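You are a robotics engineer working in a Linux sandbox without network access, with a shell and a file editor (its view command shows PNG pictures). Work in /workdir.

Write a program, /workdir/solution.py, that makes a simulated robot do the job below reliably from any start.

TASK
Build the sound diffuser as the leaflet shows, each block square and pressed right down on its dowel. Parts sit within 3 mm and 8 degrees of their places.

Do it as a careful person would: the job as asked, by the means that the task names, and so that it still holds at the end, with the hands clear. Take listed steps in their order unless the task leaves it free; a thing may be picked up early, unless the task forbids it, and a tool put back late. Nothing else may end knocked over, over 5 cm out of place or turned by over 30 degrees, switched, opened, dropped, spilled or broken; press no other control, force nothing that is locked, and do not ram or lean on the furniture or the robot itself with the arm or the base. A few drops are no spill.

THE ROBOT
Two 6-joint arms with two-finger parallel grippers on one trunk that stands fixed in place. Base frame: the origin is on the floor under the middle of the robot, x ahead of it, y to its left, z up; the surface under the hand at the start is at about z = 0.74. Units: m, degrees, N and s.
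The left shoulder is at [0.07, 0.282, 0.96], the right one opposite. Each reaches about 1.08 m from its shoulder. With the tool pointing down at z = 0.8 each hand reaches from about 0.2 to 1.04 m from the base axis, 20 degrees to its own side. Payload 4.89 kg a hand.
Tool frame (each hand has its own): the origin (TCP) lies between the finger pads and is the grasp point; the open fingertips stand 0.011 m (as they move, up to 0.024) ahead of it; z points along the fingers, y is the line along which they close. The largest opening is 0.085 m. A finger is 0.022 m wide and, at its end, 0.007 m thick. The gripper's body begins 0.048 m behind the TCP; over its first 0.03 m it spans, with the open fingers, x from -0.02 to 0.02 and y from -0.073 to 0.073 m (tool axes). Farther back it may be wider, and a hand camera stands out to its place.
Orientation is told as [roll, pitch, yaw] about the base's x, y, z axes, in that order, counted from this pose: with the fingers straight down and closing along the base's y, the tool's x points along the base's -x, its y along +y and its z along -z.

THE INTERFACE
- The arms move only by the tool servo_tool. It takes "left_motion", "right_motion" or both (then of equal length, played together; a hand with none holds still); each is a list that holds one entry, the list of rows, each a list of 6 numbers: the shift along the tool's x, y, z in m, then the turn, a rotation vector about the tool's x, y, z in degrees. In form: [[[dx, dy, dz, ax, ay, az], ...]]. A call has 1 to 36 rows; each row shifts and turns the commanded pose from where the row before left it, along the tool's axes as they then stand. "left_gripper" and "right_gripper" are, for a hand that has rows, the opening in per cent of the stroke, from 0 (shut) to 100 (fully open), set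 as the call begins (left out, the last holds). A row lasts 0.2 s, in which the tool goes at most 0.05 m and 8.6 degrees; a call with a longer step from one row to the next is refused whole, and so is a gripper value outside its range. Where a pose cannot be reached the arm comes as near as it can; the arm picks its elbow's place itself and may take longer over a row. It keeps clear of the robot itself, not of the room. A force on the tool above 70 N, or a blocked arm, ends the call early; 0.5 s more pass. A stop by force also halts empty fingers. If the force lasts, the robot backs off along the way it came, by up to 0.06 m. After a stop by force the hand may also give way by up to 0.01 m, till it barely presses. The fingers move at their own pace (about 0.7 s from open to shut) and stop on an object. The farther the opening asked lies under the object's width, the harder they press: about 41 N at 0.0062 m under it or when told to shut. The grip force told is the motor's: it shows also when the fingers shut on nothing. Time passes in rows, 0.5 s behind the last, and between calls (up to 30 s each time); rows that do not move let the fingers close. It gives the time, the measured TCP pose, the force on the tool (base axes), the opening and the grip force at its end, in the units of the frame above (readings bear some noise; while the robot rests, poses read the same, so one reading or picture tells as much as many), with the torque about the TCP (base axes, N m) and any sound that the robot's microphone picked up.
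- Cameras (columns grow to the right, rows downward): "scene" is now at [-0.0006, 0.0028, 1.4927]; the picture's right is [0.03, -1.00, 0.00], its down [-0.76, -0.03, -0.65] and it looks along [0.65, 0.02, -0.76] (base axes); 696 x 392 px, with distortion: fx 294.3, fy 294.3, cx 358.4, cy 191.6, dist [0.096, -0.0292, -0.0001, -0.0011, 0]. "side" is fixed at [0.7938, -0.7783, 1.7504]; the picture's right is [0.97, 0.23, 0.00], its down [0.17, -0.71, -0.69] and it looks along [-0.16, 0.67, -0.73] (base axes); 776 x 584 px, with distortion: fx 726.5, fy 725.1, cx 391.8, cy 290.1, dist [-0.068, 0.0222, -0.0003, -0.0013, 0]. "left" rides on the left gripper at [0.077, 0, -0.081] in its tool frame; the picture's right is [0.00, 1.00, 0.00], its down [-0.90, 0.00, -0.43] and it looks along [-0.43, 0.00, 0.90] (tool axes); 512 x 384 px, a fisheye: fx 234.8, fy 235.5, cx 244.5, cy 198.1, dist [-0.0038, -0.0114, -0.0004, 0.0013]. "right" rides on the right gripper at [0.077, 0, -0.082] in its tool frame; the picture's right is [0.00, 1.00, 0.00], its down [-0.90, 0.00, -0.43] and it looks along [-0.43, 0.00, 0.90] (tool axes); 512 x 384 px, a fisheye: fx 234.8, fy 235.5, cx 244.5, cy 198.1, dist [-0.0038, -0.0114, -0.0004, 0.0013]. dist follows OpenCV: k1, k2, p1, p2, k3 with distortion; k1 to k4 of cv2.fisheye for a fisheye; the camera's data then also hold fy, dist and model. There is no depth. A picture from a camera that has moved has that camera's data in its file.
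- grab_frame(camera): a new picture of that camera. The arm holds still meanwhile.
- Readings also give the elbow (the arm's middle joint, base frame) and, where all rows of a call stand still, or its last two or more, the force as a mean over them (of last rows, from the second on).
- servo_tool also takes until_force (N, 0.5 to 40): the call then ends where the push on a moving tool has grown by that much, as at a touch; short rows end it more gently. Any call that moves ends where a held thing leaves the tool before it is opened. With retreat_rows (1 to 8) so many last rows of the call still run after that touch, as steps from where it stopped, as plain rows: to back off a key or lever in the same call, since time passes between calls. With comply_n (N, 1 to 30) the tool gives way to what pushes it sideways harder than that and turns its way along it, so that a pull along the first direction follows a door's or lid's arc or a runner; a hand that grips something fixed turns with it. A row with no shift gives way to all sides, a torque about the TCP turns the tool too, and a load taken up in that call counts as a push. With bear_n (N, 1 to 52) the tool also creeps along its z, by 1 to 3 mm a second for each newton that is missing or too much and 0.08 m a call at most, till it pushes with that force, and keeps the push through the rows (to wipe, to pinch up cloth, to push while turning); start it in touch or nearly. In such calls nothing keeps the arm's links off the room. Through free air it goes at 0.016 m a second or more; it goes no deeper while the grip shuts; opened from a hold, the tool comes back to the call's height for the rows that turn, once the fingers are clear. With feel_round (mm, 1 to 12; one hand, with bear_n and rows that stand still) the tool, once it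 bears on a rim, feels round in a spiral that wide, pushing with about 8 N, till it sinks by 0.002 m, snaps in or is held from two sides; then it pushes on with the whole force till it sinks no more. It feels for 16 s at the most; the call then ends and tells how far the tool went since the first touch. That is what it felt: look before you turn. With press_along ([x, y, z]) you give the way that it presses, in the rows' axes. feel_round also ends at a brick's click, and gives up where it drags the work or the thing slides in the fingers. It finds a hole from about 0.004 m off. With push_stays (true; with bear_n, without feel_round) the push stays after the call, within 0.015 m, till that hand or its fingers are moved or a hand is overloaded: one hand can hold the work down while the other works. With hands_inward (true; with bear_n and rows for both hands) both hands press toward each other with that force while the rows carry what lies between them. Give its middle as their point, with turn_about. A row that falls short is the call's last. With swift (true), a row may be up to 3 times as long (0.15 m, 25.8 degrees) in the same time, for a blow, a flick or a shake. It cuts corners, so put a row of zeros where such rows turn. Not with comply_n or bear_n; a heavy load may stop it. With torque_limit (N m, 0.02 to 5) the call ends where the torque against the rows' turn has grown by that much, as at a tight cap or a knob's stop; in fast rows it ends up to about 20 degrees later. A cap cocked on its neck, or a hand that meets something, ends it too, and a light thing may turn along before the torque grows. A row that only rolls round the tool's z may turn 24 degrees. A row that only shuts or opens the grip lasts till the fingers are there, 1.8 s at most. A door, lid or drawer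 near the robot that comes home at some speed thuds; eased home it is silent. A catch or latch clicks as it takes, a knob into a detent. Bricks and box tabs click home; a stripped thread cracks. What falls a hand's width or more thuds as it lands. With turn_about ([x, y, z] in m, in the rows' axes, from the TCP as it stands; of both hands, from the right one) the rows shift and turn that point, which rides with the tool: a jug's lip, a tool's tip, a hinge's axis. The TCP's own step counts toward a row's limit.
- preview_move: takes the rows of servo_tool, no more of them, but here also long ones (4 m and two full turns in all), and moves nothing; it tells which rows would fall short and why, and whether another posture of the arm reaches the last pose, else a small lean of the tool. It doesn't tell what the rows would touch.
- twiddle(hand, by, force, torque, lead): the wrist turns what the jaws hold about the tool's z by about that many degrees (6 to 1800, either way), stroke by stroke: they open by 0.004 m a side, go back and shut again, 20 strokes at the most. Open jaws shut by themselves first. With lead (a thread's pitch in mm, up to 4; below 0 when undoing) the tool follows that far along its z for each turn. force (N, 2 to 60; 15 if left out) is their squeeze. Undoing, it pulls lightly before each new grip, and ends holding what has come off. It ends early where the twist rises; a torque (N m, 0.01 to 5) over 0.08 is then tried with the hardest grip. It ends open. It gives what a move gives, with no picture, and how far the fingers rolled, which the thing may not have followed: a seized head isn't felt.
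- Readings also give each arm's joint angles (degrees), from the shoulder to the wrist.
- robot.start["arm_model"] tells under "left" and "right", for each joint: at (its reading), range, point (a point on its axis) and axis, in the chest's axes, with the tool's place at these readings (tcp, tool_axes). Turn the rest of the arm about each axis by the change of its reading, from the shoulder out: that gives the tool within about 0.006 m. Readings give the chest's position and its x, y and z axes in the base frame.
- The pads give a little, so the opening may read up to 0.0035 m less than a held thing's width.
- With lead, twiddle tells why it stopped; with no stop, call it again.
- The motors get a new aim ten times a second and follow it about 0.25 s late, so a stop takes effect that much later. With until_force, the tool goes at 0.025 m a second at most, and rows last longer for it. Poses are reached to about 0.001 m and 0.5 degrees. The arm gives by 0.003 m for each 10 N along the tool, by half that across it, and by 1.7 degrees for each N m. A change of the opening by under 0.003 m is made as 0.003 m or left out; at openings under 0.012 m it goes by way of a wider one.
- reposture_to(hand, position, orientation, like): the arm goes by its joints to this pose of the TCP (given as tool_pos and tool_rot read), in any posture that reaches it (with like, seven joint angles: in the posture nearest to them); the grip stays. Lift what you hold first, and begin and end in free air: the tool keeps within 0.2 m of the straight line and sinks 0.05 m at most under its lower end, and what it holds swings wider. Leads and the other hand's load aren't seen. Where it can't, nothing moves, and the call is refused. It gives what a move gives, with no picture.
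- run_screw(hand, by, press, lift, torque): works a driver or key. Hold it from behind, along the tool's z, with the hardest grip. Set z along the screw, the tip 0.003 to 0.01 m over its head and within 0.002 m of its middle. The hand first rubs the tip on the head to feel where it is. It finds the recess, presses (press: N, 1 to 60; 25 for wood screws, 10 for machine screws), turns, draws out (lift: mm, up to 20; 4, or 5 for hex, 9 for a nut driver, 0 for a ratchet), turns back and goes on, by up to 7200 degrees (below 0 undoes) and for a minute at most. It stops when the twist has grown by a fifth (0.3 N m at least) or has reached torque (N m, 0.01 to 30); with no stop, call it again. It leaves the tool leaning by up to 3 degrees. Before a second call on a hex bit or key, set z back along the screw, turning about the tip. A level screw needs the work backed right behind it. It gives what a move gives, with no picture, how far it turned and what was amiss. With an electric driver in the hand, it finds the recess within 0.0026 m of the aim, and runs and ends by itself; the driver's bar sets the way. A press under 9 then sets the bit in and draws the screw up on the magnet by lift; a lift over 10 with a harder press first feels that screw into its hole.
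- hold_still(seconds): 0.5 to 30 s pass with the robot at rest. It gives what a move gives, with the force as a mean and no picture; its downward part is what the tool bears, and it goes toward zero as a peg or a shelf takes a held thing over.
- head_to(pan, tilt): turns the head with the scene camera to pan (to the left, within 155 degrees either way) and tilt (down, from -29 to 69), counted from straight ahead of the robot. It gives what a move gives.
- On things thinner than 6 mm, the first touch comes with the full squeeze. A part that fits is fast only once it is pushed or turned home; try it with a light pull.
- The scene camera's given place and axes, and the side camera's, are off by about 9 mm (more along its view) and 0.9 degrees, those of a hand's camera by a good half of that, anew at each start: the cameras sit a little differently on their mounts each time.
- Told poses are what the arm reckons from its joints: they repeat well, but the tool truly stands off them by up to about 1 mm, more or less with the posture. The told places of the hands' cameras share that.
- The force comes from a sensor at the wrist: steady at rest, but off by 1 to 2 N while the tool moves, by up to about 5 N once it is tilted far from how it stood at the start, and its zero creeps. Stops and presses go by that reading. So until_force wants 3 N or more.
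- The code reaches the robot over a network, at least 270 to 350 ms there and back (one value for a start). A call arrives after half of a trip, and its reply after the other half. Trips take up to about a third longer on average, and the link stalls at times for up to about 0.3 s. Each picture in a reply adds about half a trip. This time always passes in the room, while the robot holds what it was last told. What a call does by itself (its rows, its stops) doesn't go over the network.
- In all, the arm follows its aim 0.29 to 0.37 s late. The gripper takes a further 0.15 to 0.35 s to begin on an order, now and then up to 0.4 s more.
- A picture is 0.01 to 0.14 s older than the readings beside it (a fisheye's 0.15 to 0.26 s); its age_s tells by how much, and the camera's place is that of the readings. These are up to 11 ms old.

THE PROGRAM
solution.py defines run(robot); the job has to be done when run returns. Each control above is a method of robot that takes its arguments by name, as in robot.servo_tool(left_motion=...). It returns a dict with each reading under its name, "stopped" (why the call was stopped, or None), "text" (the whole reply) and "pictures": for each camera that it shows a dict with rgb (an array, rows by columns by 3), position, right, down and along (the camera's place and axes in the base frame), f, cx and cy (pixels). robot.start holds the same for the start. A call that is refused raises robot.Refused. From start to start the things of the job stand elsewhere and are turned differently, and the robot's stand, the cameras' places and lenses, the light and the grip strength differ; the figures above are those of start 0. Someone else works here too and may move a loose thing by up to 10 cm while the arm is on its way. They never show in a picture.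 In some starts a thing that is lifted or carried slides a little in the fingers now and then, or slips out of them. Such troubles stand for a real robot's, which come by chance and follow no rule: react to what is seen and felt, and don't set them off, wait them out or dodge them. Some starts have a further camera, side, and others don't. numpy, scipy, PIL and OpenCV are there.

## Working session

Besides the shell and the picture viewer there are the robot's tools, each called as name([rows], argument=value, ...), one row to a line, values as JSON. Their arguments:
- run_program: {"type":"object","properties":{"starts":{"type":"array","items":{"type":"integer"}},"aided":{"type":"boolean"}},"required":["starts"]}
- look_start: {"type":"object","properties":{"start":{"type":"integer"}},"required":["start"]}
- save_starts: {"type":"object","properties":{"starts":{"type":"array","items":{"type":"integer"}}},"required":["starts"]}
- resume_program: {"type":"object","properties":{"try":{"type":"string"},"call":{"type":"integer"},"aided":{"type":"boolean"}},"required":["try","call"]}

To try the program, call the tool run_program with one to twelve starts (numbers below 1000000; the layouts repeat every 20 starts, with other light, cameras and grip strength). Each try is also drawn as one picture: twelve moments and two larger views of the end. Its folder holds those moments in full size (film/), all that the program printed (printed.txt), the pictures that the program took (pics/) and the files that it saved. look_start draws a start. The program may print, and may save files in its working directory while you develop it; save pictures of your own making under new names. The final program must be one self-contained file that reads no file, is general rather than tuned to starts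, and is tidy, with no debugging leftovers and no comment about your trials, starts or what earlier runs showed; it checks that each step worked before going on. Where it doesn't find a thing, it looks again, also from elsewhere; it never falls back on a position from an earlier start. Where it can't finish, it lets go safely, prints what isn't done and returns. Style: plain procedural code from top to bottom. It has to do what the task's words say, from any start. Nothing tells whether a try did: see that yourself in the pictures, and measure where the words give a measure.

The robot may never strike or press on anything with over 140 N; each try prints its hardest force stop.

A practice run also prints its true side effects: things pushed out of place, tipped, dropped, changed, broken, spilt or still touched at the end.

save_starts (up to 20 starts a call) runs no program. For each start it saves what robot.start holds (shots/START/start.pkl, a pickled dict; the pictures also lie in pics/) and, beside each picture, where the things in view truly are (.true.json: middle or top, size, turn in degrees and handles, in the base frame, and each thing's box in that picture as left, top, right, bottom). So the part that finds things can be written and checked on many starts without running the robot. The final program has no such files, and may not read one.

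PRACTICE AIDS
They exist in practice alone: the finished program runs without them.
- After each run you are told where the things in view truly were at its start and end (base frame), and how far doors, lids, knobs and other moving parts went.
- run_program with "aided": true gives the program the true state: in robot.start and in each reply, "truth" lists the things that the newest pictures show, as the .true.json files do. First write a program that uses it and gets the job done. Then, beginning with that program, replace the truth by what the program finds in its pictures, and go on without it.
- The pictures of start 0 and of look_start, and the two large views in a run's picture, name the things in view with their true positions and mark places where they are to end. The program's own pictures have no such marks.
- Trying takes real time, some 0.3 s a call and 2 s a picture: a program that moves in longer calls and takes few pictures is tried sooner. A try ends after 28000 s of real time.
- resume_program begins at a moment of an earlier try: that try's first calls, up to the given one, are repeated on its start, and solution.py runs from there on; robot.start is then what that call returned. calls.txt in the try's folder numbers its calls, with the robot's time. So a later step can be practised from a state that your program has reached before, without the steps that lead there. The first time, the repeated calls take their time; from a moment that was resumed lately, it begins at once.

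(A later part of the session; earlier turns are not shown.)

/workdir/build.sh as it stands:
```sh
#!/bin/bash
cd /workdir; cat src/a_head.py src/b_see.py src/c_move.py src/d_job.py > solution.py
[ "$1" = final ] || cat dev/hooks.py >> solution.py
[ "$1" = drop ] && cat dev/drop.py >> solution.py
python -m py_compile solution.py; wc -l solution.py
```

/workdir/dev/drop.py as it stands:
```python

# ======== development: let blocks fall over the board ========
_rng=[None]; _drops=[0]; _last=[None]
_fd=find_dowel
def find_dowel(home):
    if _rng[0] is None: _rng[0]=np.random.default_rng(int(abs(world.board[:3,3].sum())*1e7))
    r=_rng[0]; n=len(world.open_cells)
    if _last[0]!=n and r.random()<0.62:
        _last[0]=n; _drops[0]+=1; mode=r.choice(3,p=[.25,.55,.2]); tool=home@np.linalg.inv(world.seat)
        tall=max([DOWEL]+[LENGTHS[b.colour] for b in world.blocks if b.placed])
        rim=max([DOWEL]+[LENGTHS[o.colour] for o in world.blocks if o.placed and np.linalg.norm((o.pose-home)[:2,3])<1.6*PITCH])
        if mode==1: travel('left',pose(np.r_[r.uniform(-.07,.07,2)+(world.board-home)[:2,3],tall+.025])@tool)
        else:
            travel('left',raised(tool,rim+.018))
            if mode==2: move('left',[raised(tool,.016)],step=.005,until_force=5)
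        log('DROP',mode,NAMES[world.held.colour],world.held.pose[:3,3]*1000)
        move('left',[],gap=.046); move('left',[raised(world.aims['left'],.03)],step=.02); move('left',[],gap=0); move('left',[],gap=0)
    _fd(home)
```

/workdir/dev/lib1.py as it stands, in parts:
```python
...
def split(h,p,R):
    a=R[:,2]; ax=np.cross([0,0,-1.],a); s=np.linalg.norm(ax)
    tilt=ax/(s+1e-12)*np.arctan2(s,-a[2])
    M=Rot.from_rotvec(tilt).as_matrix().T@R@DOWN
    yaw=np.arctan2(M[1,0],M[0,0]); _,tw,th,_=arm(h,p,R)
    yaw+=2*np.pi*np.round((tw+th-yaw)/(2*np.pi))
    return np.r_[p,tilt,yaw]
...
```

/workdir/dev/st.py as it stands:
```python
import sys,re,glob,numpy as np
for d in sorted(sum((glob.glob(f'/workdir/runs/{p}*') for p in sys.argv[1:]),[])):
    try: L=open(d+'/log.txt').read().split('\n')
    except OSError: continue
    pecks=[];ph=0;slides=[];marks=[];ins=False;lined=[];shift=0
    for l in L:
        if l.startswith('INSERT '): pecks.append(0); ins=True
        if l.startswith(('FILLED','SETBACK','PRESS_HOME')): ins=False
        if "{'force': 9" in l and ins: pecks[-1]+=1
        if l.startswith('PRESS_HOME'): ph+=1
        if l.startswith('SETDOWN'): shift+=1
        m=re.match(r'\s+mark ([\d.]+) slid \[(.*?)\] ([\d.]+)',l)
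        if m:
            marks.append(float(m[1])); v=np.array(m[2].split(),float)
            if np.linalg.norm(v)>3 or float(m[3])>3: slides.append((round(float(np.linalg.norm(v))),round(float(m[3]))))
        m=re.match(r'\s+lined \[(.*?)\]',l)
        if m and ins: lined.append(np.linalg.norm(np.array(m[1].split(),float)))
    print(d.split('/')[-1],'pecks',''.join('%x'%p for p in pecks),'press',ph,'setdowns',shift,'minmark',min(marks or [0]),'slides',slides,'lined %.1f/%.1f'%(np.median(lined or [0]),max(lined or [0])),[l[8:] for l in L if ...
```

run_program(starts=[206,205,215,117], aided=true)

```text
start 206: the program ran to its end; ended at 1306 s after 577 calls; force stops 0; side effects: none; picture: runs/016_start206/film.png
truly, at the start (base frame, m): yellow diffuser block middle [0.569, 0.214, 0.755], turned -177.0 degrees; yellow diffuser block middle [0.515, 0.06, 0.755], turned -118.0 degrees; yellow diffuser block middle [0.644, 0.309, 0.755], turned -60.0 degrees; orange diffuser block middle [0.707, 0.319, 0.767], turned -97.0 degrees; orange diffuser block middle [0.635, -0.132, 0.759], turned -97.0 degrees; orange diffuser block middle [0.743, 0.402, 0.759], turned -57.0 degrees; orange diffuser block middle [0.707, -0.219, 0.759], turned -73.0 degrees; teal diffuser block middle [0.855, 0.422, 0.759], turned -154.0 degrees; teal diffuser block middle [0.816, -0.2, 0.78], turned -81.0 degrees; teal diffuser block middle [0.573, 0.13, 0.78], turned -16.0 degrees; teal diffuser block middle [0.815, -0.019, 0.78], turned -80.0 degrees; grey diffuser block middle [0.781, 0.225, 0.759], turned 150.0 degrees; grey diffuser block middle [0.816, -0.079, 0.792], turned -93.0 degrees; grey diffuser block middle [0.771, 0.325, 0.792], turned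 -95.0 degrees; grey diffuser block middle [0.807, -0.137, 0.792], turned -81.0 degrees; preamp valve middle [0.665, -0.492, 0.775], turned -90.0 degrees
truly, at the end (base frame, m): yellow diffuser block middle [0.697, 0.15, 0.767], turned -90.0 degrees; yellow diffuser block middle [0.657, 0.11, 0.767], turned -180.0 degrees; yellow diffuser block middle [0.737, 0.03, 0.767], turned -90.0 degrees; orange diffuser block middle [0.777, 0.07, 0.78], turned -90.0 degrees; orange diffuser block middle [0.697, 0.03, 0.78], turned 90.0 degrees; orange diffuser block middle [0.657, 0.15, 0.78], turned 90.0 degrees; orange diffuser block middle [0.737, 0.11, 0.78], turned 90.0 degrees; teal diffuser block middle [0.697, 0.11, 0.792], turned -90.0 degrees; teal diffuser block middle [0.657, 0.03, 0.792], turned 0.0 degrees; teal diffuser block middle [0.777, 0.15, 0.792], turned 0.0 degrees; teal diffuser block middle [0.737, 0.07, 0.792], turned 0.0 degrees; grey diffuser block middle [0.737, 0.15, 0.805], turned 90.0 degrees; grey diffuser block middle [0.777, 0.03, 0.805], turned -90.0 degrees; grey diffuser block middle [0.777, 0.11, 0.805], turned -90.0 degrees; grey diffuser block middle [0.657, 0.07, 0.805], turned 180.0 degrees; preamp valve middle [0.665, -0.492, 0.775], turned -90.0 degrees
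Looking again: one of the orange blocks isn't where it was.
Looking again: a block slipped out of the fingers.
Looking again: a block slipped out of the fingers.
Looking again: a block slipped out of the fingers.
All fifteen blocks are pressed home.
calls 577 pics 118 real 1089

start 205: the program ran to its end; ended at 854 s after 381 calls; force stops 0; side effects: none; picture: runs/016_start205/film.png
truly, at the start (base frame, m): yellow diffuser block middle [0.535, 0.238, 0.755], turned -57.0 degrees; yellow diffuser block middle [0.492, 0.044, 0.755], turned -155.0 degrees; yellow diffuser block middle [0.573, 0.339, 0.755], turned -104.0 degrees; orange diffuser block middle [0.673, 0.358, 0.759], turned 178.0 degrees; orange diffuser block middle [0.598, -0.172, 0.767], turned -98.0 degrees; orange diffuser block middle [0.608, 0.464, 0.759], turned -57.0 degrees; orange diffuser block middle [0.648, -0.251, 0.767], turned -95.0 degrees; teal diffuser block middle [0.771, 0.401, 0.78], turned -109.0 degrees; teal diffuser block middle [0.739, -0.225, 0.759], turned 36.0 degrees; teal diffuser block middle [0.65, 0.253, 0.78], turned -92.0 degrees; teal diffuser block middle [0.681, -0.058, 0.78], turned -77.0 degrees; grey diffuser block middle [0.74, 0.229, 0.792], turned -60.0 degrees; grey diffuser block middle [0.751, -0.058, 0.792], turned -81.0 degrees; grey diffuser block middle [0.743, 0.328, 0.792], turned -118.0 degrees; grey diffuser block middle [0.719, -0.125, 0.792], turned -99.0 degrees; preamp valve middle [0.615, -0.492, 0.775], turned -90.0 degrees
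truly, at the end (base frame, m): yellow diffuser block middle [0.607, 0.11, 0.767], turned -90.0 degrees; yellow diffuser block middle [0.647, 0.15, 0.767], turned -90.0 degrees; yellow diffuser block middle [0.687, 0.03, 0.767], turned -90.0 degrees; orange diffuser block middle [0.687, 0.11, 0.78], turned 90.0 degrees; orange diffuser block middle [0.727, 0.07, 0.78], turned -90.0 degrees; orange diffuser block middle [0.607, 0.15, 0.779], turned 90.0 degrees; orange diffuser block middle [0.647, 0.03, 0.78], turned -180.0 degrees; teal diffuser block middle [0.687, 0.07, 0.792], turned -90.0 degrees; teal diffuser block middle [0.608, 0.03, 0.792], turned 90.0 degrees; teal diffuser block middle [0.728, 0.15, 0.792], turned -90.0 degrees; teal diffuser block middle [0.647, 0.11, 0.792], turned -180.0 degrees; grey diffuser block middle [0.607, 0.07, 0.805], turned -90.0 degrees; grey diffuser block middle [0.688, 0.15, 0.805], turned -90.0 degrees; grey diffuser block middle [0.728, 0.03, 0.805], turned -90.0 degrees; grey diffuser block middle [0.727, 0.11, 0.805], turned -90.0 degrees; preamp valve middle [0.615, -0.492, 0.775], turned -90.0 degrees
All fifteen blocks are pressed home.
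calls 381 pics 67 real 762

start 215: the program ran to its end; ended at 1090 s after 470 calls; force stops 0; side effects: none; picture: runs/016_start215/film.png
truly, at the start (base frame, m): yellow diffuser block middle [0.576, 0.174, 0.755], turned -98.0 degrees; yellow diffuser block middle [0.62, -0.069, 0.755], turned 44.0 degrees; yellow diffuser block middle [0.688, 0.231, 0.755], turned -52.0 degrees; orange diffuser block middle [0.752, 0.317, 0.767], turned -74.0 degrees; orange diffuser block middle [0.726, -0.163, 0.767], turned -118.0 degrees; orange diffuser block middle [0.659, 0.416, 0.767], turned -106.0 degrees; orange diffuser block middle [0.769, -0.307, 0.759], turned 106.0 degrees; teal diffuser block middle [0.914, 0.375, 0.759], turned -100.0 degrees; teal diffuser block middle [0.925, -0.224, 0.759], turned -56.0 degrees; teal diffuser block middle [0.758, 0.244, 0.78], turned -84.0 degrees; teal diffuser block middle [0.728, -0.051, 0.759], turned 36.0 degrees; grey diffuser block middle [0.829, 0.223, 0.759], turned 27.0 degrees; grey diffuser block middle [0.82, -0.047, 0.759], turned -160.0 degrees; grey diffuser block middle [0.846, 0.315, 0.792], turned -75.0 degrees; grey diffuser block middle [0.84, -0.133, 0.792], turned -101.0 degrees
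truly, at the end (base frame, m): yellow diffuser block middle [0.787, 0.03, 0.767], turned -90.0 degrees; yellow diffuser block middle [0.747, 0.15, 0.767], turned 90.0 degrees; yellow diffuser block middle [0.707, 0.11, 0.767], turned -90.0 degrees; orange diffuser block middle [0.787, 0.11, 0.779], turned 0.0 degrees; orange diffuser block middle [0.827, 0.07, 0.78], turned -90.0 degrees; orange diffuser block middle [0.747, 0.03, 0.78], turned 90.0 degrees; orange diffuser block middle [0.707, 0.15, 0.78], turned 90.0 degrees; teal diffuser block middle [0.788, 0.07, 0.792], turned 90.0 degrees; teal diffuser block middle [0.707, 0.03, 0.792], turned 91.0 degrees; teal diffuser block middle [0.827, 0.15, 0.792], turned -90.0 degrees; teal diffuser block middle [0.747, 0.11, 0.792], turned 90.0 degrees; grey diffuser block middle [0.828, 0.03, 0.805], turned 90.0 degrees; grey diffuser block middle [0.787, 0.15, 0.804], turned 90.0 degrees; grey diffuser block middle [0.827, 0.11, 0.805], turned -90.0 degrees; grey diffuser block middle [0.708, 0.07, 0.805], turned -180.0 degrees; preamp valve middle [0.715, -0.492, 0.775], turned -90.0 degrees
All fifteen blocks are pressed home.
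calls 470 pics 80 real 929

start 117: the program ran to its end; ended at 877 s after 378 calls; force stops 0; side effects: none; picture: runs/016_start117/film.png
truly, at the start (base frame, m): yellow diffuser block middle [0.49, 0.24, 0.755], turned -94.0 degrees; yellow diffuser block middle [0.44, 0.048, 0.755], turned -54.0 degrees; yellow diffuser block middle [0.567, 0.227, 0.755], turned 95.0 degrees; orange diffuser block middle [0.658, 0.355, 0.767], turned -82.0 degrees; orange diffuser block middle [0.657, -0.141, 0.767], turned -89.0 degrees; orange diffuser block middle [0.632, 0.465, 0.759], turned -99.0 degrees; orange diffuser block middle [0.677, -0.224, 0.759], turned 2.0 degrees; teal diffuser block middle [0.835, 0.369, 0.78], turned -114.0 degrees; teal diffuser block middle [0.863, -0.227, 0.759], turned -63.0 degrees; teal diffuser block middle [0.644, 0.251, 0.78], turned -83.0 degrees; teal diffuser block middle [0.584, -0.064, 0.759], turned -70.0 degrees; grey diffuser block middle [0.74, 0.257, 0.792], turned -92.0 degrees; grey diffuser block middle [0.762, -0.05, 0.792], turned -76.0 degrees; grey diffuser block middle [0.758, 0.336, 0.792], turned -88.0 degrees; grey diffuser block middle [0.725, -0.149, 0.792], turned -84.0 degrees; diffuser leaflet middle [0.904, 0.085, 0.873], turned -92.0 degrees
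truly, at the end (base frame, m): yellow diffuser block middle [0.687, 0.03, 0.767], turned -90.0 degrees; yellow diffuser block middle [0.607, 0.11, 0.767], turned 0.0 degrees; yellow diffuser block middle [0.647, 0.15, 0.767], turned 90.0 degrees; orange diffuser block middle [0.727, 0.07, 0.78], turned -90.0 degrees; orange diffuser block middle [0.687, 0.11, 0.779], turned -90.0 degrees; orange diffuser block middle [0.607, 0.15, 0.78], turned 89.0 degrees; orange diffuser block middle [0.647, 0.03, 0.78], turned 90.0 degrees; teal diffuser block middle [0.687, 0.07, 0.792], turned -90.0 degrees; teal diffuser block middle [0.607, 0.03, 0.792], turned 90.0 degrees; teal diffuser block middle [0.727, 0.15, 0.792], turned -90.0 degrees; teal diffuser block middle [0.647, 0.11, 0.792], turned 90.0 degrees; grey diffuser block middle [0.727, 0.11, 0.805], turned -90.0 degrees; grey diffuser block middle [0.607, 0.07, 0.805], turned -90.0 degrees; grey diffuser block middle [0.727, 0.03, 0.805], turned -90.0 degrees; grey diffuser block middle [0.687, 0.15, 0.805], turned -90.0 degrees; preamp valve middle [0.615, -0.492, 0.775], turned -90.0 degrees
All fifteen blocks are pressed home.
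calls 378 pics 63 real 779
```

```bash
cd /workdir; grep -h -A1 "heard: snap" runs/016_*/log.txt | grep -vE "snap|ipper|^--" | sed -E 's/.*F \[ *//; s/\].*//' | python -c "
import sys,numpy as np
a=np.array([[float(x) for x in l.split()] for l in sys.stdin]); print(len(a),abs(a).max(0))"; python dev/st.py 016 | cut -c1-200; ./build.sh final; awk 'length>120' solution.py; grep -nE "open\(|pickle|truth|import os|time\.|log\(|#" solution.py | grep -vE "np\.log|# -----"; sed -n '/^def plan_drag/,/^# ---/p;/^def insert/,/^def press_home/p;/^def advance/,/^def free_hands/p' solution.py
```

```text
20 [ 8.7  3.6 24. ]
016_start117 pecks 111111111111121 press 0 setdowns 8 minmark 1.7 slides [] lined 0.4/1.0 []
016_start205 pecks 111111111111121 press 0 setdowns 8 minmark 1.75 slides [] lined 0.5/0.9 []
016_start206 pecks 112111111111121 press 0 setdowns 16 minmark 1.75 slides [(5, 0), (3, 2)] lined 0.5/1.0 ["one of the orange blocks isn't where it was", 'a block slipped out of the fingers', 'a block
016_start215 pecks 111111111111121 press 0 setdowns 14 minmark 1.82 slides [] lined 0.4/0.9 []
1533 solution.py
19:# The kit.
30:# The leaflet's view from above, with the board's black strip below the last row.
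36:# The robot.
47:# Where to try for a dowel, in mm from where it was seen.
def plan_drag(block):
    """Two poses between which the shut left fingers, on top of a block, slide it to where it can be taken."""
    solids = np.vstack([obstacles([block]), ground()])
    points = to_base(block.pose, body_points(block, (3, 3, 7), -0.003))
    tip = pose((*block.pose[:2, 3], top_of(block)))
    ways = [sign * unit(axis * [1, 1, 0]) for axis in (*block.pose[:3, :3].T, *world.board[:3, :2].T)
            for sign in (1, -1) if abs(axis[2]) < 0.7]
    for length, way in product(np.arange(0.04, 0.25, 0.04), ways):
        if (min(distances(points + way * step, solids).min() for step in np.arange(0, length, 0.01)) < 0
                or not can_take(block, pose(way * length) @ block.pose)):
            continue
        for pitch, yaw in product((0, 8, -8, 16, -16), (0, 90, -90, 180)):
            start = tip @ pose(axes=world.board[:3, :3] @ euler(0, pitch, yaw) @ DOWN) @ pose(-UP * TIP)
            end = pose(way * (length + 0.015)) @ start
            corners = raised(start, 0.08), start, end, raised(end, 0.08)
            if all(in_reach("left", tool) and clearance("left", tool, 0, solids) > 0.002
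                   for a, b in zip(corners, corners[1:]) for tool in between("left", a, b, 0.02)):
                return start, end
    return None


# ---------------------------------------------------------------- handling
def insert(cell):
    """Puts the held block onto the cell's dowel, presses it home and sets it plumb where the hand crept aside."""
    block, world.sounds = world.held, ""
    home, _ = plan_insert(world.seat, cell, obstacles([block]))
    find_dowel(home)
    move("left", [raised(world.aims["left"], -0.033)], step=0.0015, until_force=24)
    snapped = "snap" in world.sounds and (block.pose - home)[2, 3] < 0.002
    creep = (tool_pose("left") - home @ np.linalg.inv(world.seat))[:3, 3] * [1, 1, 0]
    if 0.0007 < np.linalg.norm(creep) < 0.005:
        move("left", [pose(-creep) @ world.aims["left"]])
    block.pose = home
    let_go("left", RELEASE, 0.045)
    if not snapped:
        press_home(block, cell)
    fill(block, cell)


def press_home(block, cell):
def advance(cell):
    """Takes the next step toward filling the cell."""
    blocks = [block for block in loose_blocks() if block.colour == colour_of(cell)]
    for block in blocks:
        if block.staged and not is_upright(block) and not hole_side(block):
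            find_hole(block)
        turn_to_hole(block)
        offset = to_local(cell_pose(cell), block.pose[:3, 3])
        if block.pose[2, 2] > 0.995 and np.linalg.norm(offset[:2]) < 0.003 and offset[2] < 0.008:
            press_home(block, cell)
            fill(block, cell)
            return
    strays = [block for block in loose_blocks() if not rests_on_table(block)]
    if strays and shift_one([strays]):
        return
    for spare in (0.008, 0.003):
        plan = plan_direct(blocks, spare)
        if plan:
            block, tool, gap = plan
            other = in_the_way(block, seated(block, tool), cell)
            if not (other and shift_one([[other]])) and pick("left", block, tool, gap):
                insert(cell)
            return
    if not blocks:
        raise Setback("no block of the next colour is in sight")
    neighbours = sorted((other for other in loose_blocks() if other not in blocks and not other.staged),
                        key=lambda other: min(apart(other.pose, block.pose)[0] for block in blocks))
    if not shift_one([blocks] + [[other] for other in neighbours[:3]]):
        forget_tries()
        drag_out(blocks)
        raise Setback("no block could be taken")


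def shift_one(choices):
    """Brings a block to the free table, from the first of the groups in which one can be taken."""
    for blocks, spare in product(choices, (0.008, 0.003, 0.001)):
        plan = plan_shift(blocks, spare)
        if plan:
            hand, block, tool, gap, aim = plan
            if pick(hand, block, tool, gap):
                set_down(hand, aim)
            return True
    return False


def drag_out(blocks):
    """Slides one of the blocks out of a gap that is too narrow for the open fingers."""
    for start, end in filter(None, map(plan_drag, blocks)):
        travel("left", raised(start, 0.08), 0)
        move_freely("left", [raised(start, 0.015)], step=0.02)
        if move("left", [raised(start, -0.03)], step=0.003, until_force=4):
            sink = world.aims["left"][2, 3] - start[2, 3]
            move("left", [raised(end, sink)], step=0.005, bear_n=8, press_along=(-start[2, :3]).tolist())
        return


def free_hands():
```

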